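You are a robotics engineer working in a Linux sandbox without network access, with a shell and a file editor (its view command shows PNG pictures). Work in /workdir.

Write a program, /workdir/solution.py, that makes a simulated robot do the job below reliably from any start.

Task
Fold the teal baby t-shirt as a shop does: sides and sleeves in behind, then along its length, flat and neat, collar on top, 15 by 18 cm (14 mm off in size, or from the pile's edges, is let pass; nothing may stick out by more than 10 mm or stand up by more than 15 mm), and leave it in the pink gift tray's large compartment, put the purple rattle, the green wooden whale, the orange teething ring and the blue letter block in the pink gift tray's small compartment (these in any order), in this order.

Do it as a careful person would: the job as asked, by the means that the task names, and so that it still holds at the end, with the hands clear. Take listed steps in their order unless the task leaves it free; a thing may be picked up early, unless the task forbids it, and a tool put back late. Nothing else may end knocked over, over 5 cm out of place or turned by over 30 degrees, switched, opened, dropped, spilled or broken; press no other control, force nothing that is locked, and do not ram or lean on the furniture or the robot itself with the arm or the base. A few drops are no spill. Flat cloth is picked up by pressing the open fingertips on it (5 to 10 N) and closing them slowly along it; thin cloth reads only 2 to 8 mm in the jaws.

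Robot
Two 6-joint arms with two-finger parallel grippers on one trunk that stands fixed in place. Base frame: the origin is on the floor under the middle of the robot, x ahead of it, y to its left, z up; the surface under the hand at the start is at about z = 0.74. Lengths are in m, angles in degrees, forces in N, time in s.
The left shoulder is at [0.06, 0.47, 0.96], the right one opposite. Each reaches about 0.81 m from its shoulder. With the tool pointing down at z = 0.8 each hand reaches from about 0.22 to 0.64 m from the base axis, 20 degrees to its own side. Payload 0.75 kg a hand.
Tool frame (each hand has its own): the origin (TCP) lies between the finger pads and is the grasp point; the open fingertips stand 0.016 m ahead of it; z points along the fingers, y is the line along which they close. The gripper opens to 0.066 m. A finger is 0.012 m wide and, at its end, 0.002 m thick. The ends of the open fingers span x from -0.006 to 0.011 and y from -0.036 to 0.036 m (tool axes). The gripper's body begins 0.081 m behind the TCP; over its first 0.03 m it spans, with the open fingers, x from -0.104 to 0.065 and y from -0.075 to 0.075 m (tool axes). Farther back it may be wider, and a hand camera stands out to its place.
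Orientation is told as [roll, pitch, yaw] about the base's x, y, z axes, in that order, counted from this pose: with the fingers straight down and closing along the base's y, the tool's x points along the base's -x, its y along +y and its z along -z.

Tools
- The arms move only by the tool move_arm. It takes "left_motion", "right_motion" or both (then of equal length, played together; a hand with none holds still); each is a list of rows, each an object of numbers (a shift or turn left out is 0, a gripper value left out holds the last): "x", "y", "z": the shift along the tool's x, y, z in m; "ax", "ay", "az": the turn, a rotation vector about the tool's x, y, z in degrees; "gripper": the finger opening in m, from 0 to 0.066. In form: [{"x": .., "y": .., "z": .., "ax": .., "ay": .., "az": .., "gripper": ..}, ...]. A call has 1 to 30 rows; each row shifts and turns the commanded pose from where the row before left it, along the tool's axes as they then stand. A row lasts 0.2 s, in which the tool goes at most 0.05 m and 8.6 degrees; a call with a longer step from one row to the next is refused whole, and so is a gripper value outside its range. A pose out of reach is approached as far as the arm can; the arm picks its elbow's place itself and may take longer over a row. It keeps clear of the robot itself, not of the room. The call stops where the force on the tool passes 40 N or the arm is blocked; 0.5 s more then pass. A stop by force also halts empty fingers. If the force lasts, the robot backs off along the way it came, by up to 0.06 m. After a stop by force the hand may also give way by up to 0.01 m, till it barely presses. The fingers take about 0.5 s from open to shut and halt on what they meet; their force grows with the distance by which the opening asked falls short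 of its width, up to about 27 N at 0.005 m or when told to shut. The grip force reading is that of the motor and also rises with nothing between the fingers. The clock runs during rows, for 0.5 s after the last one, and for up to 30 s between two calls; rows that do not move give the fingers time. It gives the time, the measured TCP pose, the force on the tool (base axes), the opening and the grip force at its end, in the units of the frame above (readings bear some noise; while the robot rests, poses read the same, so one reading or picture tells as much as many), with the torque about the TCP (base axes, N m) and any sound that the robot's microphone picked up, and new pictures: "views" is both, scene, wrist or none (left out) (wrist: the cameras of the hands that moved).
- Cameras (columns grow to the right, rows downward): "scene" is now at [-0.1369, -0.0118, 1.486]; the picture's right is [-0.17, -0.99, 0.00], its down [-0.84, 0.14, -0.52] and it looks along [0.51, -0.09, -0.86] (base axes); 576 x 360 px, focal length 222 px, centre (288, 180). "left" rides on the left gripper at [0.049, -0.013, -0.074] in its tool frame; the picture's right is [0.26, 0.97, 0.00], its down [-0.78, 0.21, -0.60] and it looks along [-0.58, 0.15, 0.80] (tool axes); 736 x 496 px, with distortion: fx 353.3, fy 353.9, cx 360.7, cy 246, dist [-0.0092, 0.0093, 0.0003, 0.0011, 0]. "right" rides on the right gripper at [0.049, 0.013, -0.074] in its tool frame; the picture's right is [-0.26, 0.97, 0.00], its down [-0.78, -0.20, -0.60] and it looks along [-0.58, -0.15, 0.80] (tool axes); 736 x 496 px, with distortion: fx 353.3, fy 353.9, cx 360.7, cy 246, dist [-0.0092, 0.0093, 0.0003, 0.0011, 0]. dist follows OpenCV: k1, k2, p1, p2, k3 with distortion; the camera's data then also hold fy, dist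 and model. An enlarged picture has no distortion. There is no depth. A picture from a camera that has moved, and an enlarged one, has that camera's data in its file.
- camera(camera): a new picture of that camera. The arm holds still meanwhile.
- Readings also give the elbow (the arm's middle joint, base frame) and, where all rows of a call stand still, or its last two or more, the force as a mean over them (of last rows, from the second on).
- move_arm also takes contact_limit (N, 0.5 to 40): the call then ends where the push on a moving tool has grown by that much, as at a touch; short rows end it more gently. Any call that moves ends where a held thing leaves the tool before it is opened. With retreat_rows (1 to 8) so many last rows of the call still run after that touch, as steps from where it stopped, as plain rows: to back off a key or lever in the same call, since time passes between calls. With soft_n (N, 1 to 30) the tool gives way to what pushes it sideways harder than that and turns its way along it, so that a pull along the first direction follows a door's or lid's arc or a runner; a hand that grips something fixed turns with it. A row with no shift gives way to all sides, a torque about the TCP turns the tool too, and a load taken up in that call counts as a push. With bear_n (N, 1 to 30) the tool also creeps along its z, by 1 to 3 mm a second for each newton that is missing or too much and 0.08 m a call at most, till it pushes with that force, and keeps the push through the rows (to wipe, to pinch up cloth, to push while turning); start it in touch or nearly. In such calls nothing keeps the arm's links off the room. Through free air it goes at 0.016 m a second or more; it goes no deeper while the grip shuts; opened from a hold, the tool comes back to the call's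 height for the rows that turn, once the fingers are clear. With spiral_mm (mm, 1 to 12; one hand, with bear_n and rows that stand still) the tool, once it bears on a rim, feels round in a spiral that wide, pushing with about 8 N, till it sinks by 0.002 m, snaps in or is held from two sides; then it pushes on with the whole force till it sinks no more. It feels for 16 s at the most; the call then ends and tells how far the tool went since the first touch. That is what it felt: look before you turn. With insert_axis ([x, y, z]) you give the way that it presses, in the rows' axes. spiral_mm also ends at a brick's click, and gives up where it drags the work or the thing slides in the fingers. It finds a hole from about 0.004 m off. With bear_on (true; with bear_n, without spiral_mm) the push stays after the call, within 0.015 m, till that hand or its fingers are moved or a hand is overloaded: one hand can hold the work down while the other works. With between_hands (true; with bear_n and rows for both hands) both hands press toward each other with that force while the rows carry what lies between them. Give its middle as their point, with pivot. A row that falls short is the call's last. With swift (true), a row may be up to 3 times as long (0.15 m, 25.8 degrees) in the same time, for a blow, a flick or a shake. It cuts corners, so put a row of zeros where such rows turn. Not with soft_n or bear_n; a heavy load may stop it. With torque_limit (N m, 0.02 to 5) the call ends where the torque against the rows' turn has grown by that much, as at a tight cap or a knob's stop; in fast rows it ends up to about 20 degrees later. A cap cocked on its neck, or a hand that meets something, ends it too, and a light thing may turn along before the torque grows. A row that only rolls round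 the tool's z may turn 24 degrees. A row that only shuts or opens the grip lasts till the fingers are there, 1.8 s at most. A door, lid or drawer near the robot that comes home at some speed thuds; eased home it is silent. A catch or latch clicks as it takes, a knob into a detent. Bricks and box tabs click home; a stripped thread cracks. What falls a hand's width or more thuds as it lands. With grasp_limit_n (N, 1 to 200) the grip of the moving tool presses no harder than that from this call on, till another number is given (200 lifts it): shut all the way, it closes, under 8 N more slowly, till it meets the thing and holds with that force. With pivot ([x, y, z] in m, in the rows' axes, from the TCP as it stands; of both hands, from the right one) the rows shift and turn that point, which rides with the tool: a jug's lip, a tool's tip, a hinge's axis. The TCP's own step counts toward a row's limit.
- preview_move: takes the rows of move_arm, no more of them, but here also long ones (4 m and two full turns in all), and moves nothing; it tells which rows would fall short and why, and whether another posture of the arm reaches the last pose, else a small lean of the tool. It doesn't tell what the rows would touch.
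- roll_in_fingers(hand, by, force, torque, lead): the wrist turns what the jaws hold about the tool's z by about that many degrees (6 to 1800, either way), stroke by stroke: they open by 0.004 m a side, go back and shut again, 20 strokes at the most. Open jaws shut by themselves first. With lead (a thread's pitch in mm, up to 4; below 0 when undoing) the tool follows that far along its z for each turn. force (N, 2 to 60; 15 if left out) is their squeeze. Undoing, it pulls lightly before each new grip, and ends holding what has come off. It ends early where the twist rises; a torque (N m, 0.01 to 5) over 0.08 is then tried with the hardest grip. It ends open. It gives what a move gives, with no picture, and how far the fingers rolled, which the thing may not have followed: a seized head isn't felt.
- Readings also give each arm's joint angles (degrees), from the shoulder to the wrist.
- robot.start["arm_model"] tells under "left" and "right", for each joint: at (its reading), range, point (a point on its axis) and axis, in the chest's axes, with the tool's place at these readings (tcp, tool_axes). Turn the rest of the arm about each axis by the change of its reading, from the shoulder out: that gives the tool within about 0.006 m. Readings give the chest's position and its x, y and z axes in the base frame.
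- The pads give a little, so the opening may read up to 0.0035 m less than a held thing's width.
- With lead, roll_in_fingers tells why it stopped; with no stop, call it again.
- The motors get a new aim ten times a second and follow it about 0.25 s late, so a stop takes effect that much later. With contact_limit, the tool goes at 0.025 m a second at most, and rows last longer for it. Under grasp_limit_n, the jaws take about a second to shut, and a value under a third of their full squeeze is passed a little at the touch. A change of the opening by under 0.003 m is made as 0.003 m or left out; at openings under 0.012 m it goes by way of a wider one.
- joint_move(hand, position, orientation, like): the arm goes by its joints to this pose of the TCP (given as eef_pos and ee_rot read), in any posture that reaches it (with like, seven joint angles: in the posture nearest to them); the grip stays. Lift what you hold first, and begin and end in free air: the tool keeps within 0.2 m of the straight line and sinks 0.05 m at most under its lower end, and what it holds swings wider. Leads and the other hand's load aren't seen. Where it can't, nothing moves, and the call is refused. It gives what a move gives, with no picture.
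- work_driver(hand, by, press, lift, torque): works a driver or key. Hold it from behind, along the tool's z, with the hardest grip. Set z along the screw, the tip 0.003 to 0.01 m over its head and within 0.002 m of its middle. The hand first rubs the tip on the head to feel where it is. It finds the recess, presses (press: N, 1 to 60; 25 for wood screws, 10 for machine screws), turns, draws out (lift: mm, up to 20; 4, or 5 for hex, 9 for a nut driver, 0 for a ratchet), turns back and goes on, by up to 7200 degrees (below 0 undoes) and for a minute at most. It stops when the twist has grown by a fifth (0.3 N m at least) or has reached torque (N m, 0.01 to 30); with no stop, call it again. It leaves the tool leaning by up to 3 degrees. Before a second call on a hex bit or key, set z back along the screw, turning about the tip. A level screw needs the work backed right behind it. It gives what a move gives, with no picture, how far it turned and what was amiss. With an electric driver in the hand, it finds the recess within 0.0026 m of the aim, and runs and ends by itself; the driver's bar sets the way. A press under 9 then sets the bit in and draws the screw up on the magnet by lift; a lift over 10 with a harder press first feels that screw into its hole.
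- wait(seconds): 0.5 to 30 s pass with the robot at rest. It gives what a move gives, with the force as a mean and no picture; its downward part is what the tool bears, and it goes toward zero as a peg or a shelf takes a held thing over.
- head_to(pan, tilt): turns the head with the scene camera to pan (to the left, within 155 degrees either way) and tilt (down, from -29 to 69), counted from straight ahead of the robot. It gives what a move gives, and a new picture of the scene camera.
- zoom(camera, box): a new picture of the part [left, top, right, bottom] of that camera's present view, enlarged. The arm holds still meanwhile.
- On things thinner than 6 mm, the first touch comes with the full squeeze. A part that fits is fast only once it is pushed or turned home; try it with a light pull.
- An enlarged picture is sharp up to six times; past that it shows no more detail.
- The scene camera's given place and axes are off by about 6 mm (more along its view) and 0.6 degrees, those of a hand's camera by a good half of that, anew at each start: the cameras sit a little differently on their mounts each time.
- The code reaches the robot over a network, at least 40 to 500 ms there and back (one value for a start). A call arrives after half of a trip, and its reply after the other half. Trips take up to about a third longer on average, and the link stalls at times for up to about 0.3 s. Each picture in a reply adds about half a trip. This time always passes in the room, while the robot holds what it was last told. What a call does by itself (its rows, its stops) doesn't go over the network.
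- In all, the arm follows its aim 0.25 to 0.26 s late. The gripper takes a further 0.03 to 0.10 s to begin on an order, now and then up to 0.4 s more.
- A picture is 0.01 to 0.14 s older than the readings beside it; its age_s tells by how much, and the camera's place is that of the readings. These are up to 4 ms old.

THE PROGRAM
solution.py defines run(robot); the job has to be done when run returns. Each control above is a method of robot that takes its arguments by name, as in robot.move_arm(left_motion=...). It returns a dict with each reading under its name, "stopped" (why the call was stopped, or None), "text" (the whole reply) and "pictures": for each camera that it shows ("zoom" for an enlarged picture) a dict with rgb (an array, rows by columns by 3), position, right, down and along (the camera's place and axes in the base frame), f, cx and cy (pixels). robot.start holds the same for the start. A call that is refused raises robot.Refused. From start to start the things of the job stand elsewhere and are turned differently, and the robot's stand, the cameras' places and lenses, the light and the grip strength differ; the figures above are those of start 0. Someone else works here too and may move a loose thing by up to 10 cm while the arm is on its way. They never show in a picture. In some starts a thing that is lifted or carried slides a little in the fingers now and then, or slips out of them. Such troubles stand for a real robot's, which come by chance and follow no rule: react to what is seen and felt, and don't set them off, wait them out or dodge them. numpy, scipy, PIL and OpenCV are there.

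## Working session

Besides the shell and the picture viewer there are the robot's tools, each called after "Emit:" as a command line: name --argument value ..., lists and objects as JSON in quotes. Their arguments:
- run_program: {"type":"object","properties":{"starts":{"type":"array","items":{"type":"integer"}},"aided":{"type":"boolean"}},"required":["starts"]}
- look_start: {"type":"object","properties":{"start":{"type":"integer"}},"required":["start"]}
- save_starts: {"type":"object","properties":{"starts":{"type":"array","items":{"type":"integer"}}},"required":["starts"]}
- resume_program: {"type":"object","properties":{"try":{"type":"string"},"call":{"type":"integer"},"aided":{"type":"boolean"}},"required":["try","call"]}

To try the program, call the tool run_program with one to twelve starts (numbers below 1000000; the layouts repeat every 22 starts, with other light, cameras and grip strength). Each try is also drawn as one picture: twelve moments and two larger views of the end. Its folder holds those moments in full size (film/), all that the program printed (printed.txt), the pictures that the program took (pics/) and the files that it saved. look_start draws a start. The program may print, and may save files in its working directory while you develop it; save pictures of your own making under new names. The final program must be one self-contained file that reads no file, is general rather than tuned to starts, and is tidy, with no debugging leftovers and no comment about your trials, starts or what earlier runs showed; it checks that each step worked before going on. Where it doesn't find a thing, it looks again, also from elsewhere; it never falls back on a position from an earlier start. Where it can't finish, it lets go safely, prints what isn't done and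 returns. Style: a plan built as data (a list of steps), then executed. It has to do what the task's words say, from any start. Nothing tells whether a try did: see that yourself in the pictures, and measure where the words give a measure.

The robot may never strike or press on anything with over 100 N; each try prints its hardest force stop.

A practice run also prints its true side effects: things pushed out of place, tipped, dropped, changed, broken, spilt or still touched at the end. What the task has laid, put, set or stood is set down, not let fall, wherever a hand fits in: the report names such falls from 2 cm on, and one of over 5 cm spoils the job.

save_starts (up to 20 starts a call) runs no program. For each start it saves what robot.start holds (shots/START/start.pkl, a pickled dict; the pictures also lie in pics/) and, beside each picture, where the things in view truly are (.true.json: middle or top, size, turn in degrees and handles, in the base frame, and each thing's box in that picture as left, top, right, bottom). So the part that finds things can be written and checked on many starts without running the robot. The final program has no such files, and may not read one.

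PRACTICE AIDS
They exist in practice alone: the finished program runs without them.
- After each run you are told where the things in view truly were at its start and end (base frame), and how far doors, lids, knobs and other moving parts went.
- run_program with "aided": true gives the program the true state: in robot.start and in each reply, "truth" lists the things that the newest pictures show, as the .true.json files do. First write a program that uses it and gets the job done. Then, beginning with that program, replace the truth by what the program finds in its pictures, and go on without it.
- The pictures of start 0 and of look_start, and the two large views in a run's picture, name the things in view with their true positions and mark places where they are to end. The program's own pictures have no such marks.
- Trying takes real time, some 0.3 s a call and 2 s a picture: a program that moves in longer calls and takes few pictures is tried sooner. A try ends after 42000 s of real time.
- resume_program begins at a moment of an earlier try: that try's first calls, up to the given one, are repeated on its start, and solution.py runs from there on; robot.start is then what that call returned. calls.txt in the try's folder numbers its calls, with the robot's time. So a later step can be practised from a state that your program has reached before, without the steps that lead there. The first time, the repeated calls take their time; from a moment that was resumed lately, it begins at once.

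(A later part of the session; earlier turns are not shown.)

```bash
cd /workdir && cat dev/job.py
```

```text
# ------------------------------------------------------------ the work plan

HEAD_TILT = 52
ATTEMPTS = 4
PACK_LENGTH, PACK_WIDTH, TOLERANCE = 0.18, 0.15, 0.014

# Where the things are brought so that both hands reach them.
FOLD_STATION = {"left": Frame(0.31, -0.071, 22), "right": Frame(0.301, 0.076, -12)}
PACK_STATION = Frame(0.37, 0.115, 0)
TRAY_FOR_SHIRT = Frame(0.41, -0.086, 0)
TRAY_FOR_TOYS = Frame(0.33, 0.07, 0)
TRAY_LANE = -0.345


@dataclass
class Job:
    """What is known of the work so far."""
    rig: Rig
    attempt: int = 0                            # at the present step
    folds: dict = field(default_factory=dict)   # side: line of its fold
    toys: dict = field(default_factory=dict)    # toy: frame as last seen
    pack: Frame = None
    tray: Frame = None                          # as last seen
    home: Frame = None                          # where the tray belongs


# Places over the shirt from which the left hand's camera sees its outline: u, v, height, heading, tilt.
SURVEY = [(0.03, 0.19, 0.19, -40, 0), (0.03, 0.0, 0.13, 5, 0), (0.15, 0.09, 0.09, -30, 0),
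          (0.21, 0.19, 0.11, -95, 0), (0.17, 0.0, 0.11, -50, 22)]


def survey(job):
    """Look at the flat shirt with all cameras, to learn how the arms and cameras truly stand."""
    rig = job.rig
    rig.turn_head(0, HEAD_TILT)
    park(rig, HANDS, OPEN)
    shirt = find_shirt(rig, {})
    scene_views = [rig.look(shirt.at(0.17, 0), 0.65)]
    hand_views = {hand: [] for hand in HANDS}
    for hand in HANDS:
        for u, v, height, heading, tilt in SURVEY:
            tip = shirt.at(u, v * SIDE[hand], height)
            tip[0] = max(tip[0], 0.28)
            rig.go({hand: rig.arms[hand].leaned(tip, orient(heading * SIDE[hand], tilt))}, step=0.04, rest=1)
            hand_views[hand].append(rig.look_with(hand))
        park(rig, [hand])
    scene_views.append(rig.look(shirt.at(0.17, 0), 0.65))
    agreement = rig.calibrate(scene_views, hand_views, shirt)
    if min(agreement) < 0.5 or np.mean(agreement) < 0.85:
        raise Failure("the cameras do not agree on where the shirt lies")


# ---- the tray

def find_tray(job):
    for view in search(job.rig, job.tray.at(0.06, 0) if job.tray else vec(0.48, -0.3, TABLE), 0.7):
        tray, share = locate_tray(view)
        job.rig.keep(view, 'tray'); job.rig.note('tray', tray, round(share, 2), job.rig.thing('large compartment'))  #dbg
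        if share > 0.5:
            break
    else:
        raise Failure("the tray is not to be seen")
    job.tray = tray
    return tray


def drag_tray(job, goal, within=0.012):
    """Take the tray by its right wall and slide it to the goal."""
    rig, arm = job.rig, job.rig.arms["right"]

    def pose(at):
        return {"right": arm.level(at.at(0.04, -0.0935, 0.03), at.angle)}

    for _ in range(3):
        tray = find_tray(job)
        if tray.near(goal, within, 4):
            return
        lower(rig, pose(tray), [0.055, 0.032], 0.03)
        rig.go(pose(tray), step=0.01)
        rig.jaws(["right"], [0.015, 0.0, 0.0], grasp_limit_n=15)
        if 0.001 < rig.opening("right") < 0.008:
            rig.go(*[pose(tray.toward(goal, k)) for k in (1 / 3, 2 / 3, 1)], step=0.016, spin=3)
            rig.settle(["right"], 0.003, (1, 1, 0), 1)
            job.tray = goal
        rig.jaws(["right"], [0.024, 0.024], grasp_limit_n=200)
        withdraw(rig, ["right"])
    if not find_tray(job).near(goal, 2 * within, 8):
        raise Failure("the tray does not get to its place")


def make_room(job):
    """Move the tray and the toys out of the space that the folding needs."""
    tray = find_tray(job)
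    job.home = job.home or tray
    if tray.carry(TRAY_OUTLINE)[:, 1].max() > TRAY_LANE + 0.105:
        drag_tray(job, Frame(np.clip(tray.origin[0], 0.36, 0.5), TRAY_LANE, 0))
    pack = PACK_STATION.carry(rectangle(0, PACK_LENGTH, 0.11))
    clear_toys(job, [pack, *[station.carry(SHIRT) for station in FOLD_STATION.values()]], 0.012)


def bring_tray_for_toys(job):
    clear_toys(job, [TRAY_FOR_TOYS.carry(TRAY_OUTLINE)], 0.025)
    drag_tray(job, TRAY_FOR_TOYS)


def return_tray(job):
    drag_tray(job, job.home, 0.015)


# ---- the shirt

FOLD_AT = vec(0.03, 0.24)           # where along the shirt a side fold is measured: by the hem, by the sleeve
HALF_WIDTH = vec(0.069, 0.074)      # to aim at there; the folds relax a little later on
HEM_AT = 0.374                      # the hem is laid beyond the collar: it draws back when the pack is lifted


def bring_shirt(job, goal, spots):
    for _ in range(3):
        shirt = find_shirt(job.rig, job.folds)
        if shirt.near(goal, 0.011, 4):
            return shirt
        slide(job.rig, shirt, goal, spots)
    raise Failure("the shirt does not slide to its place")


def fold_side(job, hand):
    """Fold a side with its sleeve onto the back: this hand takes the cuff, the other one the seam by the hem."""
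    rig, side, other = job.rig, SIDE[hand], OTHER[hand]
    if job.folds:
        shirt = bring_shirt(job, FOLD_STATION[hand], {other: (0.07, -0.045 * side, 0.008), hand: (0.25, 0.1 * side, 0.004)})
        shirt, line = measure_fold(rig, shirt, job.folds, -side)
        job.folds[-side] = job.folds[-side] if line is None else line
        wanted = HALF_WIDTH + np.clip(HALF_WIDTH - np.polyval(job.folds[-side], FOLD_AT), -0.006, 0.006)
    else:
        shirt = bring_shirt(job, FOLD_STATION[hand], {h: (0.17, 0.09 * SIDE[h], 0.004) for h in HANDS})
        wanted = HALF_WIDTH
    depth = 0.016 + 0.003 * job.attempt
    grasps, creases = {}, {}
    for h, (u, v), skew in ((other, (0.018, 0.1356), 0), (hand, (0.229, 0.197), 32)):
        out = unit(shirt.angle + side * (90 + skew))
        point = shirt.at(u, side * v, 0.002) - out * depth
        axes = rolled(orient(shirt.angle + side * skew), out, 8)
        grasps[h] = point, out, rig.arms[h].leaned(point + 0.01 * out, axes, shirt.angle)[1]
        creases[h] = shirt.local(point)

    def ends(lines, high=0.0):
        (hem_u, hem_v), (cuff_u, cuff_v) = creases[other], creases[hand]
        seam = shirt.at(hem_u, 2 * side * lines[0] - hem_v, (0.022 if job.folds else 0.018) + high)
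        cuff = shirt.at(cuff_u, 2 * side * lines[1] - cuff_v, (0.02 if job.folds else 0.012) + high)
        return {other: (seam, rolled(rig.arms[other].level(seam, shirt.angle)[1], side * shirt.v, -25)),
                hand: rig.arms[hand].level(cuff, shirt.angle - 32 * side, 42)}

    pinch(rig, grasps, depth + 0.007, 6)
    carry_over(rig, ends(wanted + vec(0.013, 0.017), 0.006), 0.8)
    for _ in range(4):
        shirt, line = measure_fold(rig, shirt, job.folds, side)
        excess = np.zeros(2) if line is None else np.polyval(line, FOLD_AT) - wanted
        lines = vec(*[side * (shirt.local(rig.arms[h].aim[0]) + creases[h])[1] / 2 for h in (other, hand)])
        lines = np.maximum(lines - np.clip(0.9 * excess, 0, 0.012), wanted - vec(0.012, 0.008))
        rig.note('wanted', wanted, 'lines', lines, 'tilts', [rig.lean(e[1]) for e in ends(lines).values()])  #dbg
        rig.go(ends(lines), step=0.008)
        if excess.max() < 0.003:
            break
    for h in grasps: rig.snap_hand('end', h)  #dbg
    measure_fold(rig, shirt, job.folds, side)  #dbg
    rig.jaws(HANDS, [0.012, 0.016, 0.016])
    measure_fold(rig, shirt, job.folds, side)  #dbg
    withdraw(rig, HANDS)
    shirt, line = measure_fold(rig, shirt, job.folds, side)
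    rig.shirt_truth(shirt)  #dbg
    if line is None or np.polyval(line, FOLD_AT).max() > 0.1:
        raise Failure("the side has not stayed folded")
    job.folds[side] = line


def find_pack(job):
    view = job.rig.look(job.pack.at(0.09, 0), 0.45)
    job.pack, length, width = measure_pack(view, job.pack, TABLE + 0.008)
    job.rig.keep(view, 'pack'); job.rig.note('pack', job.pack, 'len %.3f wid %.3f' % (length, width)); job.rig.shirt_truth(job.pack)  #dbg
    return length, width


def fold_length(job):
    """Take the hem at both sides and lay it on the shoulders."""
    rig, shirt = job.rig, find_shirt(job.rig, job.folds)
    depth = 0.022 + 0.003 * job.attempt

    def pose(hand, u, middle, height, skew, roll=0):
        heading = shirt.angle - (90 + skew) * SIDE[hand]
        axes = rolled(orient(heading, 30), unit(heading - 90 * SIDE[hand]), roll)
        return rig.arms[hand].leaned(shirt.at(u, middle + 0.046 * SIDE[hand], height), axes, shirt.angle)

    hem, shoulders = np.polyval(job.folds[1] - job.folds[-1], [0.01, 0.33]) / 2
    skews = {hand: next((skew for skew in (0, 8, 16) if rig.arms[hand].has_room(
        pose(hand, 0.005, hem, 0.005, skew, 8), 0.003 * job.attempt)), 24) for hand in HANDS}
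    grasps = {hand: pose(hand, depth, hem, 0.005, skews[hand], 8) for hand in HANDS}
    pinch(rig, {hand: (tip, -unit(shirt.angle - skews[hand] * SIDE[hand]), axes) for hand, (tip, axes) in grasps.items()},
          depth + 0.007, 8)
    rig.go({hand: pose(hand, 0.025, hem, 0.09, skews[hand]) for hand in HANDS}, step=0.012)
    view = rig.look(shirt.at(0.17, 0), 0.6)
    points = view.points(cloth_edge(view, count=400), CLOTH)
    shirt, share = fit_outline(points[shirt.local(points)[:, 0] > 0.13], folded_outline(job.folds), shirt, 0.006)
    ends = {hand: pose(hand, HEM_AT - depth, shoulders, 0.024, -skews[hand]) for hand in HANDS}
    rig.keep(view, 'lifted'); rig.note('lifted', shirt, share, 'skews', skews, 'tilts', [rig.lean(e[1]) for e in ends.values()])  #dbg
    carry_over(rig, ends, 0.35, 22)
    rig.settle(HANDS, 0.003, (1, 1, 0), 1)
    rig.snap('laid', shirt.at(0.27, 0), 0.4)  #dbg
    rig.jaws(HANDS, [0.014, 0.03, 0.03])
    rig.go({hand: rig.arms[hand].leaned(tip + vec(0, 0.015 * SIDE[hand], 0.07), axes)
            for hand in HANDS for tip, axes in [rig.arms[hand].aim]}, step=0.02)
    park(rig, HANDS)
    job.pack = Frame(*shirt.at(0.175, 0)[:2], shirt.angle)
    length, width = find_pack(job)
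    if length > PACK_LENGTH + 0.045:
        raise Failure("the hem has not stayed on the shoulders")


def bring_pack(job):
    for _ in range(3):
        find_pack(job)
        if job.pack.near(PACK_STATION, 0.016, 6):
            return
        slide(job.rig, job.pack, PACK_STATION, {"left": (0.08, 0.012, 0.012)}, OPEN)
        job.pack = PACK_STATION
    raise Failure("the folded shirt does not slide to its place")


# The way of the pack's folded end into the tray, u and height: the pack turns over as it is drawn across the rim.
LAY_IN = [(-0.135, 0.17), (-0.107, 0.155), (-0.05, 0.11), (-0.01, 0.07), (0.025, 0.035), (0.058, 0.017)]


def lay_in(job):
    """Lift the pack by its folded end and lay it in the large compartment, collar on top."""
    rig = job.rig
    find_pack(job)
    drag_tray(job, Frame(*(TRAY_FOR_SHIRT.origin + (job.pack.origin - PACK_STATION.origin) * (0, 1, 0))[:2], 0), 0.008)
    pack, tray, depth = job.pack, job.tray, 0.03 + 0.003 * job.attempt

    def poses(at, u, height, roll=0):
        return {hand: rig.arms[hand].leaned(at.at(u, 0.048 * SIDE[hand], height), rolled(
            orient(heading, 30), -at.u, roll), heading) for hand in HANDS for heading in [at.angle - 90 * SIDE[hand]]}

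    pinch(rig, {hand: (tip, -pack.u, axes) for hand, (tip, axes) in poses(pack, depth, 0.008, 9).items()},
          depth + 0.01, 8)
    rig.go(poses(pack, 0.015, 0.04), poses(pack, 0.02, 0.12), poses(pack, 0.02, 0.2), step=0.015)
    rig.snap('hang', pack.at(0.02, 0, 0.12), 0.45)  #dbg
    rig.go(poses(tray, LAY_IN[0][0], 0.22), step=0.02, spin=4)
    check_hold(rig, HANDS)
    rig.go(*[poses(tray, u, height) for u, height in LAY_IN], step=0.012)
    rig.settle(HANDS, 0.003, (1, 1, 0), 1)
    rig.jaws(HANDS, [0.016, 0.03, 0.04, 0.04])
    rig.go(poses(tray, 0.06, 0.05), poses(tray, 0.06, 0.13), step=0.012)
    park(rig, HANDS)
#dbg{
    rig.snap('done', tray.at(0, 0), 0.35); rig.shirt_truth(tray)
    rig.go({'right': rig.arms['right'].leaned(tray.at(0.06, -0.02, 0.16), orient(tray.angle))}, opening=OPEN, step=0.04, rest=1); rig.snap_hand('top', 'right')
    rig.go({'right': rig.arms['right'].leaned(tray.at(-0.06, -0.02, 0.16), orient(tray.angle, -15))}, step=0.04, rest=1); rig.snap_hand('top', 'right')
    park(rig, ['right'])
#dbg}


# ---- the toys

def footprint(toy, frame):
    return hull(frame.carry(toy.shapes[0])[:, :2])


def find_toy(job, toy):
    """Look for a toy with the scene camera, and with the left hand's where the robot hides the table."""
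    rig = job.rig
    last = job.toys[toy].origin if toy in job.toys else vec(0.45, 0.35, TABLE)
    for view in search(rig, last, 0.8):
        frame, _ = locate(view, toy)
        if frame:
            view = rig.look(frame.origin, 0.3)
            closer, share = locate(view, toy)
            rig.keep(view, toy.name.split()[-1]); rig.note(toy.name, closer, round(share, 2), rig.thing(toy.name))  #dbg
            job.toys[toy] = closer or frame
            return job.toys[toy]
    for y in (0.5, 0.36, 0.22, 0.08):
        rig.go({"left": (vec(0.27, y, TABLE + 0.13), orient(0, -25))}, opening=OPEN, step=0.04, rest=1)
        frame, _ = locate(rig.look_with("left"), toy)
        if frame:
            job.toys[toy] = frame
            return frame
    raise Failure(f"the {toy.name} is not to be seen")


def jaw_opening(toy):
    return min(OPEN, toy.width + 0.024)


def grip_pose(toy, frame, axes, opening, floor=0.0):
    """The pose in which the fingers flank the toy's middle and stay off the ground."""
    middle = toy.shapes[0][:, 2].mean()
    height = max(toy.grip, 0.002 + abs(axes[2, 1]) * opening / 2 + abs(axes[2, 0]) * 0.008)
    return frame.at(0, 0, floor + middle) + axes[:, 2] * (middle - height) / -axes[2, 2], axes


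def choose_grip(job, toy, frame):
    """The most upright pose in reach for gripping the toy, with its fingers clear of the things around."""
    arm, opening = job.rig.arms["left"], jaw_opening(toy)
    others = [footprint(other, seen) for other, seen in job.toys.items() if other is not toy]
    others.append(footprint(TRAY, job.tray))
    azimuth, options = bearing(frame.origin - arm.shoulder), []
    for heading in frame.angle + np.arange(0, 360, toy.period):
        if abs(wrap(heading - azimuth)) > 115:
            continue
        for skew, lean in product((0, -20, 20) if toy.period > 45 else (0,), range(0, 49, 3)):
            if options and lean + abs(skew) > min(cost for cost, _ in options):
                continue
            for toward in {azimuth, 180, heading + skew, heading + skew + 180}:
                axes = turn(np.radians(lean) * unit(toward - 90)) @ orient(heading + skew)
                pose = grip_pose(toy, frame, axes, opening)
                if arm.reaches(pose) and arm.has_room(pose):
                    fingers = [(pose[0] + side * (opening / 2 + 0.004) * axes[:, 1])[:2] for side in (1, -1)]
                    crowding = max(max(inside(fingers, other).max() + 0.012, 0) for other in others)
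                    options.append((max(lean, 3 * lean - 66) + abs(skew) + 90 * abs(axes[2, 1]) + 3000 * crowding
                                    + abs(wrap(heading - azimuth)) / 15, pose))
    if not options:
        raise Failure(f"the {toy.name} is out of reach")
    return min(options, key=lambda option: option[0])[1]


def pick(job, toy):
    """Grip a toy and lift it a little. Returns the tool's pitch along the toy."""
    rig, arm = job.rig, job.rig.arms["left"]
    pose = choose_grip(job, toy, job.toys[toy])
    for _ in range(4):
        tip, axes = pose
        hover = tip + 0.03 * UP - 0.045 * axes[:, 2], axes
        stepped_back = hover[0] + 0.025 * axes[:, 0], axes
        hover = arm.leaned(*(stepped_back if arm.has_room(stepped_back) else hover))
        rig.go({"left": arm.leaned(hover[0] + 0.04 * UP, axes)}, {"left": hover}, opening=OPEN, step=0.04, rest=1)
        view = rig.look_with("left")
        frame, share = locate(view, toy)
        rig.keep(view, 'hover'); rig.note('hover', frame, round(share, 2))  #dbg
        if frame is None:
            raise Failure(f"the {toy.name} is no longer where it was")
        job.toys[toy], pose = frame, choose_grip(job, toy, frame)
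        if share > 0.6 and np.linalg.norm(pose[0] - tip) < 0.015:
            break
    tip, axes = pose
    rig.note('grip lean', rig.lean(axes), 'roll %.0f' % np.degrees(axes[2, 1]))  #dbg
    rig.go({"left": (tip - 0.04 * axes[:, 2], axes)}, opening=jaw_opening(toy), step=0.02)
    rig.settle(["left"], 0.002, (1, 1, 0), 1)
    rig.go({"left": pose}, step=0.008)
    rig.settle(["left"], 0.003, tries=1)
    rig.jaws(["left"], [toy.width + 0.006, 0.0, 0.0], grasp_limit_n=20)
    rig.untrim(["left"])
    rig.go({"left": arm.leaned(tip + 0.03 * UP, axes)}, step=0.015)
    rig.snap_hand('held', 'left')  #dbg
    if abs(rig.opening("left") - toy.width) > 0.01:
        raise Failure(f"the hand has missed the {toy.name}")
    return np.degrees(np.arcsin(-axes[2, 0]))


def set_down(job, toy, frame, pitch, floor=0.0, by_way_of=()):
    """Carry the gripped toy over the points to the frame, and let go of it on the ground."""
    rig, arm = job.rig, job.rig.arms["left"]
    axes = arm.leaned(frame.at(0, 0, floor + toy.grip), orient(frame.angle, pitch))[1]
    tip, axes = grip_pose(toy, frame, axes, toy.width, floor)
    high = tip[2] + 0.066
    way = [(rig.arms["left"].aim[0], rig.arms["left"].aim[1]), *[(point, axes) for point in by_way_of], (tip, axes)]
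    rig.go(*[{"left": arm.leaned(vec(*point[:2], high + 0.008), turned)} for point, turned in way], step=0.025)
    rig.settle(["left"], 0.002, (1, 1, 0), 2)
    rig.snap('over', tip, 0.3)  #dbg
    if abs(rig.opening("left") - toy.width) > 0.01:
        raise Failure(f"the {toy.name} has slipped from the hand")
    for height in (0.03, 0.012, 0.0):
        rig.go({"left": (tip + height * UP, axes)}, step=0.01)
        miss = rig.where("left")[0] - arm.aim[0]
        if miss[2] > 0.014:
            raise Failure(f"the {toy.name} has met something on its way down")
        arm.trim = np.clip(arm.trim - miss * (0.6, 0.6, 0), -0.012, 0.012)
    rig.settle(["left"], 0.002, (0, 0, 1), 1)
    rig.snap_hand('down', 'left')  #dbg
    rig.jaws(["left"], [min(OPEN, rig.opening("left") + 0.012)] * 2, grasp_limit_n=200)
    rig.go({"left": (tip - 0.03 * axes[:, 2], axes)}, {"left": arm.leaned(tip - 0.03 * axes[:, 2] + 0.06 * UP, axes)},
           step=0.015)
    rig.untrim(["left"])
    job.toys[toy] = frame


def free_spot(job, toy):
    """The nearest place left of the work space that is well clear of the other toys."""
    spots = [vec(x, y, TABLE) for x in np.arange(0.33, 0.54, 0.02) for y in np.arange(0.33, 0.52, 0.02)]

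    def cost(spot):
        room = min(-inside(spot[:2], footprint(other, seen))[0] for other, seen in job.toys.items() if other is not toy)
        return np.linalg.norm(spot - job.toys[toy].origin) - 20 * min(room, 0.07)

    return Frame(*min(spots, key=cost)[:2], 0)


def clear_toys(job, outlines, margin):
    """Set those toys aside that lie within the margin of any of the outlines."""
    for toy in TOYS:
        find_toy(job, toy)
    for toy in TOYS:
        if any(inside(footprint(toy, job.toys[toy]), outline[:, :2]).max() > -margin for outline in outlines):
            pitch = pick(job, toy)
            set_down(job, toy, free_spot(job, toy), pitch)
    park(job.rig, ["left"])


def is_stowed(job, toy):
    """Whether the scene camera shows the toy down in the small compartment."""
    view = job.rig.look(job.tray.at(0.166, 0), 0.3)
    job.rig.keep(view, 'stowed'); job.rig.note(job.rig.thing(toy.name))  #dbg
    pixels = blob(view, toy)
    return pixels is not None and inside(job.tray.local(view.points(pixels.mean(0), TABLE + 0.02)), SMALL)[0] > 0


def stow(job, toy):
    """Put a toy in its place in the small compartment."""
    rig, tray = job.rig, find_tray(job)
    if not is_stowed(job, toy):
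        find_toy(job, toy)
        pitch = pick(job, toy)
        if not -20 < pitch < 35:
            set_down(job, toy, free_spot(job, toy), pitch)
            pitch = pick(job, toy)
        set_down(job, toy, Frame(*tray.at(*toy.place)[:2], tray.angle), np.clip(pitch, 0, 15), FLOOR,
                 [tray.at(toy.place[0], 0.16)])
        park(rig, ["left"])
        if not is_stowed(job, toy):
            raise Failure(f"the {toy.name} is not in the small compartment")


# ---- running it

def let_go(rig):
    """Lower what the hands hold until it rests, open them and take them away."""
    low = [hand for hand in HANDS if rig.where(hand)[0][2] < 0.95 or abs(rig.where(hand)[0][1]) < 0.4]
    holding = [hand for hand in low if rig.reply[hand + "_grasp_force"] > 5 and rig.opening(hand) > 0.0002]
    if holding:
        drop = min(rig.where(hand)[0][2] for hand in holding) - TABLE - 0.008
        rig.go(rig.shifted(holding, -max(drop, 0) * UP), step=0.01, contact_limit=12, may_stop=True)
    for hand in low:
        rig.jaws([hand], [min(OPEN, rig.opening(hand) + 0.016)] * 2, grasp_limit_n=200, may_stop=True)
    if low:
        withdraw(rig, low)


def make_plan():
    """The steps in their order: what each is for, the function that does and checks it, and its arguments."""
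    return [
        ("survey the flat shirt", survey),
        ("make room for the folding", make_room),
        ("fold the left side and sleeve in", fold_side, "left"),
        ("fold the right side and sleeve in", fold_side, "right"),
        ("fold the shirt along its length", fold_length),
        ("bring the folded shirt near", bring_pack),
        ("lay the shirt in the large compartment", lay_in),
        ("bring the tray to the toys", bring_tray_for_toys),
        *[(f"put the {toy.name} in the small compartment", stow, toy) for toy in TOYS],
        ("put the tray back", return_tray),
    ]


def carry_out(job, purpose, action, *arguments):
    """Do a step, afresh where it fails. Returns whether it is done."""
    for job.attempt in range(ATTEMPTS):
        job.rig.note('STEP', purpose, job.attempt); save_job(job, purpose)  #dbg
        try:
            action(job, *arguments)
            return True
        except (Failure, job.rig.robot.Refused) as trouble:
            print(f"Trying to {purpose}: {trouble}")
            job.rig.note('FAILED', trouble)  #dbg
            try:
                let_go(job.rig)
            except (Failure, job.rig.robot.Refused) as trouble:
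                print(f"Taking the hands away: {trouble}")
    return False


def run(robot):
    job, plan = Job(Rig(robot)), make_plan()
    job, plan = dev_setup(robot)  #dbg
    for number, step in enumerate(plan):
        if not carry_out(job, *step):
            print("Not done:", "; ".join(purpose for purpose, *_ in plan[number:]))
            return
    print("Done.")
#dbg{
def save_job(job, purpose):
    rig = job.rig
    F = lambda f: f and (*f.origin[:2], f.angle)
    state = dict(purpose=purpose, reply={k: v for k, v in rig.reply.items() if k not in ('pictures', 'truth')}, arms={h: dict(a.__dict__) for h, a in rig.arms.items()}, scene_errors=rig.scene_errors,
                 folds=job.folds, toys={t.name: F(f) for t, f in job.toys.items()}, frames={k: F(getattr(job, k)) for k in ('pack', 'tray', 'home')}, calls=CALLS[0])
    with open('job.pkl', 'ab') as f: pickle.dump(state, f)
    rig.note('CALL', CALLS[0])
CALLS = [0]
class Counting:
    def __init__(self, robot): self.__dict__['robot'] = robot
    def __getattr__(self, name):
        v = getattr(self.robot, name)
        if name in ('start', 'Refused'): return v
        def call(**kw):
            CALLS[0] += 1
            return v(**kw)
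        return call
def load_job(robot, folder, calls):
    with open('/workdir/runs/%s/job.pkl' % folder, 'rb') as f:
        while True:
            st = pickle.load(f)
            if st['calls'] == calls: break
    rig = Rig.__new__(Rig); rig.robot = Counting(robot); rig.reply = st['reply']; rig.scene_errors = st['scene_errors']; CALLS[0] = calls
    rig.arms = {}
    for h, d in st['arms'].items(): rig.arms[h] = Arm.__new__(Arm); rig.arms[h].__dict__.update(d)
    rig.t0 = time.time(); rig.count = 0; rig.truth = None
    rig.turn_head(0, HEAD_TILT)
    job = Job(rig, 0, st['folds'], {t: Frame(*st['toys'][t.name]) for t in TOYS if t.name in st['toys']}, *[f and Frame(*f) for f in st['frames'].values()])
    return job, st['purpose']
#dbg}
```

```bash
cd /workdir && cat dev/things.py && cat dev/x1.py && cat dev/sheet.py && ls runs | tail -20
```

```text
# ------------------------------------------------------- the tray and toys

def prism(outline, height):
    return np.array([(u, v, z) for u, v in outline for z in (0, height)])


def rectangle(near, far, half_width):
    return np.array([(near, -half_width), (far, -half_width), (far, half_width), (near, half_width)])


def balls(centres, radius):
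    """Points on balls that rest on the ground."""
    sphere = [np.cos(rise) * unit(around) + np.sin(rise) * UP
              for around in range(0, 360, 30) for rise in np.radians([-60, -30, 0, 30, 60])]
    return np.concatenate([vec(u, v, radius) + radius * np.array(sphere) for u, v in centres])


@dataclass(eq=False)
class Thing:
    """A rigid thing. Its frame has the origin under the place to grip and u along its length."""
    name: str
    hues: tuple         # OpenCV hue: middle and half range
    saturation: tuple   # the least, for its colour and for pale parts
    shapes: list        # its corner points, for each way that it can lie
    period: float       # it can be gripped again after this turn
    width: float = 0    # between the jaws
    grip: float = 0     # height of the fingertips
    place: tuple = ()   # in the tray's frame


RIM, FLOOR = 0.05, 0.004
TRAY_OUTLINE = rectangle(-0.111, 0.225, 0.095)      # the origin is the middle of the large compartment
LARGE, SMALL = rectangle(-0.107, 0.107, 0.092), rectangle(0.109, 0.223, 0.092)
WHALE = np.array([(0.023, 0.004), (0.018, 0.012), (0.009, 0.016), (-0.022, 0.016), (-0.032, 0.008), (-0.04, -0.013),
                  (-0.03, -0.016), (0.003, -0.016), (0.015, -0.012), (0.022, -0.005)])
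TRAY = Thing("pink gift tray", (174, 12), (62, 62), [prism(TRAY_OUTLINE, RIM)], 180)
TOYS = [
    Thing("purple rattle", (139, 14), (80, 80), [balls([(-0.033, 0), (0.033, 0)], 0.0168)], 180, 0.015, 0.005,
          (0.166, -0.06)),
    Thing("green wooden whale", (61, 12), (105, 105), [prism(WHALE, 0.02), prism(WHALE * (1, -1), 0.02)], 180, 0.032, 0.005,
          (0.166, -0.014)),
    Thing("orange teething ring", (12, 4), (150, 150), [balls([0.018 * unit(a)[:2] for a in range(0, 360, 30)], 0.008)], 15,
          0.052, 0.003, (0.143, 0.044)),
    Thing("blue letter block", (109, 8), (80, 30), [prism(rectangle(-0.018, 0.018, 0.018), 0.036)], 90, 0.036, 0.012,
          (0.197, 0.046)),
]


def inside(points, polygon):
    """How far 2D points lie inside a polygon; negative outside."""
    contour = np.asarray(polygon, np.float32)
    return np.array([cv2.pointPolygonTest(contour, (float(u), float(v)), True) for u, v in np.atleast_2d(points)])


def colour_mask(view, thing):
    """Pixels of the thing's colour, with the paler ones of its hue right beside them."""
    hue, saturation, value = cv2.split(cv2.cvtColor(cv2.GaussianBlur(view.rgb, (0, 0), 0.7), cv2.COLOR_RGB2HSV))
    hued = abs(wrap(hue - float(thing.hues[0]), 180)) <= thing.hues[1]
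    strong = (hued & (saturation > thing.saturation[0]) & (value > 55)).astype(np.uint8)
    return strong | (cv2.dilate(strong, box(9)) & hued & (saturation > thing.saturation[1]) & (value > 90))


def blob(view, thing):
    """The pixels of the largest patch of the thing's colour on the table, and of the patches close to it."""
    mask = cv2.morphologyEx(cv2.morphologyEx(colour_mask(view, thing), cv2.MORPH_CLOSE, box(3)), cv2.MORPH_OPEN, box(3))
    count, labels, stats, centres = cv2.connectedComponentsWithStats(mask)
    if count < 2:
        return None
    points = view.points(centres[1:], TABLE + 0.015)
    areas = stats[1:, 4] * ((points - view.place) @ view.axes[:, 2] / view.focal[0]) ** 2
    areas *= (points[:, 1] > -0.56) & (np.hypot(points[:, 0], points[:, 1]) < 1.05) & (stats[1:, 4] > 12)
    if areas.max() < 0.0002:
        return None
    close = np.linalg.norm(points - points[areas.argmax()], axis=1) < np.ptp(thing.shapes[0][:, 0])
    return np.argwhere(np.isin(labels, 1 + np.flatnonzero(close & (areas > 0.05 * areas.max()))))[:, ::-1]


def hull(points):
    return points[cv2.convexHull(points.astype(np.float32), returnPoints=False)[:, 0]].astype(float)


def perimeter(polygon):
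    return np.cumsum([0, *np.linalg.norm(np.roll(polygon, -1, 0) - polygon, axis=1)])


def unhidden(view, pixels):
    """Those of the pixels that border neither on the robot nor on the picture's edge."""
    hsv = cv2.cvtColor(cv2.GaussianBlur(view.rgb, (0, 0), 1.2), cv2.COLOR_RGB2HSV)
    robot = cv2.morphologyEx(((hsv[..., 2] < 85) & (hsv[..., 1] < 75)).astype(np.uint8), cv2.MORPH_OPEN, box(7))
    robot[[0, -1]], robot[:, [0, -1]] = 1, 1
    col, row = np.round(pixels).astype(int).T
    return pixels[cv2.dilate(robot, box(9))[row, col] == 0]


def locate(view, thing, floor=0.0):
    """The thing's frame and the share of its silhouette that the picture confirms, or (None, 0)."""
    pixels = blob(view, thing)
    if pixels is None:
        return None, 0
    seen = hull(pixels)
    marks = perimeter(seen)
    outline = unhidden(view, np.column_stack(
        [np.interp(np.linspace(0, marks[-1], 60, False), marks, [*side, side[0]]) for side in seen.T]))
    if len(outline) < 12:
        return None, 0
    middle = view.points(pixels.mean(0), TABLE + floor + thing.shapes[0][:, 2].mean())[0]
    scale = 0.002 * view.focal[0] / ((middle - view.place) @ view.axes[:, 2])

    def silhouette(state, shape):
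        return hull(view.pixels(Frame(*state).carry(shape) + floor * UP))

    def fit(shape, angle):
        guess = vec(*(middle - shape[:, 0].mean() * unit(angle))[:2], angle)
        return least_squares(lambda state: outline_distance(outline, silhouette(state, shape)) / scale, guess,
                             x_scale=[0.01, 0.01, 10], loss="soft_l1", max_nfev=15)

    turns = np.arange(0, 360 if len(thing.shapes) > 1 else thing.period, 45)
    best, shape = min(((fit(shape, angle), shape) for shape in thing.shapes for angle in turns),
                      key=lambda pair: pair[0].cost)
    whole = min(1, marks[-1] / perimeter(silhouette(best.x, shape))[-1])
    return Frame(*best.x[:2], wrap(best.x[2])), whole * np.sum(abs(best.fun) < 2) / 60


def locate_tray(view):
    """As locate, with the divider telling the tray's ends apart."""
    tray, share = locate(view, TRAY)
    if tray is None:
        return None, 0
    pink = colour_mask(view, TRAY)

    def divider(frame):
        pixels = view.pixels([frame.at(0.108, v, 0.04) for v in np.linspace(-0.06, 0.06, 13)])
        col, row = np.clip(np.round(pixels), 0, vec(*pink.shape[::-1]) - 1).astype(int).T
        return pink[row, col].mean()

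    turned = Frame(*tray.at(2 * TRAY_OUTLINE[:, 0].mean(), 0)[:2], wrap(tray.angle + 180))
    return max(tray, turned, key=divider), share

def stereo(rig, at, tag):
    h = 'right'; arm = rig.arms[h]
    for du, dv in ((0.0, 0), (0.04, 0.03), (0.0, -0.05), (-0.04, 0.02)):
        rig.go({h: arm.leaned(at.at(0.05 + du, dv, 0.14), orient(15, 25))}, step=0.04, rest=1, opening=OPEN); rig.snap_hand(tag, h)
    park(rig, [h])
    with open('frames.pkl', 'ab') as f: pickle.dump((tag, *at.origin[:2], at.angle), f)

def lay_in(job):
    rig = job.rig
    P = VARIANTS[start_no() % 2]; rig.note(P)
    find_pack(job)
    drag_tray(job, Frame(*(TRAY_FOR_SHIRT.origin + (job.pack.origin - PACK_STATION.origin) * (0, 1, 0))[:2], 0), 0.008)
    pack, tray, depth = job.pack, job.tray, P['depth']

    def poses(at, u, height, roll=0):
        return {hand: rig.arms[hand].leaned(at.at(u, 0.048 * SIDE[hand], height), rolled(
            orient(heading, 30), -at.u, roll), heading) for hand in HANDS for heading in [at.angle - 90 * SIDE[hand]]}

    pinch(rig, {hand: (tip, -pack.u, axes) for hand, (tip, axes) in poses(pack, depth, P['h'], P['roll']).items()},
          depth + P['out'], P['force'])
    rig.go(poses(pack, 0.015, 0.04), poses(pack, 0.02, 0.12), poses(pack, 0.02, 0.2), step=0.015)
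    rig.snap('hang', pack.at(0.02, 0, 0.12), 0.35)
    rig.go(poses(tray, LAY_IN[0][0], 0.22), step=0.02, spin=4)
    check_hold(rig, HANDS)
    rig.go(*[poses(tray, u + P['du'] * k / 5, height, -P['pitch'] * k / 5) for k, (u, height) in enumerate(LAY_IN)], step=0.012)
    rig.settle(HANDS, 0.003, (1, 1, 0), 1)
    rig.snap_hand('laid', 'left')
    rig.jaws(HANDS, [0.016, 0.03, 0.04, 0.04])
    rig.snap_hand('opened', 'left')
    rig.go(poses(tray, 0.06 + P['du'], 0.05, -P['pitch'] / 2), poses(tray, 0.06, 0.13), step=0.012)
    park(rig, HANDS)
    rig.snap('done', tray.at(0, 0), 0.35); rig.shirt_truth(tray)
    stereo(rig, tray, 'st')
    arm = rig.arms['right']
    for u, v in P['pats']:
        pose = {'right': arm.leaned(tray.at(u, v, 0.016), orient(0))}
        rig.go({'right': arm.leaned(tray.at(u, v, 0.1), orient(0))}, {'right': arm.leaned(tray.at(u, v, 0.045), orient(0))}, opening=0.04)
        rig.go(pose, {'right': arm.pushing(pose['right'], -5 * UP)}, step=0.01, rest=2)
        rig.go({'right': arm.leaned(tray.at(u, v, 0.06), orient(0))}, step=0.02)
    park(rig, ['right'])
    rig.snap('done', tray.at(0, 0), 0.35); rig.shirt_truth(tray)
    stereo(rig, tray, 'pt')

VARIANTS = {0: dict(depth=0.021, out=0.009, roll=9, h=0.008, force=6, du=0.008, pitch=0, pats=[(0.06, -0.035), (0.06, 0.035)]),
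            1: dict(depth=0.03, out=0.01, roll=9, h=0.008, force=6, du=0.008, pitch=0, pats=[(0.06, -0.035), (0.06, 0.035)])}
ATTEMPTS = 2
import sys, glob, cv2, numpy as np, os
import os
if os.path.exists("/workdir/tmp/a.png"): os.remove("/workdir/tmp/a.png")
def sheet(files, out, cols=3, w=576):
    ims=[]
    for f in files:
        im=cv2.imread(f); h=int(w*360/576)
        k=min(w/im.shape[1],h/im.shape[0]); im=cv2.resize(im,None,fx=k,fy=k,interpolation=cv2.INTER_AREA if k<1 else cv2.INTER_CUBIC)
        c=np.zeros((h,w,3),np.uint8); c[:im.shape[0],:im.shape[1]]=im[:h,:w]
        lab=os.path.basename(os.path.dirname(f))[:14]+' '+os.path.basename(f)[:-4]
        cv2.putText(c,lab,(4,14),0,0.45,(0,0,0),3); cv2.putText(c,lab,(4,14),0,0.45,(255,255,255),1); ims.append(c)
    while len(ims)%cols: ims.append(np.zeros_like(ims[0]))
    cv2.imwrite(out,np.vstack([np.hstack(ims[i:i+cols]) for i in range(0,len(ims),cols)]))
if __name__=='__main__':
    cols=int(sys.argv[1]); w=int(sys.argv[2]); files=[f for p in sys.argv[3:] for f in sorted(glob.glob(p))]
    sheet(files,'/workdir/tmp/a.png',cols,w); print(len(files))
016_start114
017_start114
018_start114
019_start114
020_start1
020_start12
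020_start15
020_start16
020_start2
020_start21
020_start6
020_start9
021_start34
021_start39
022_start34
022_start39
023_start39
024_start39
025_start27
025_start34
```

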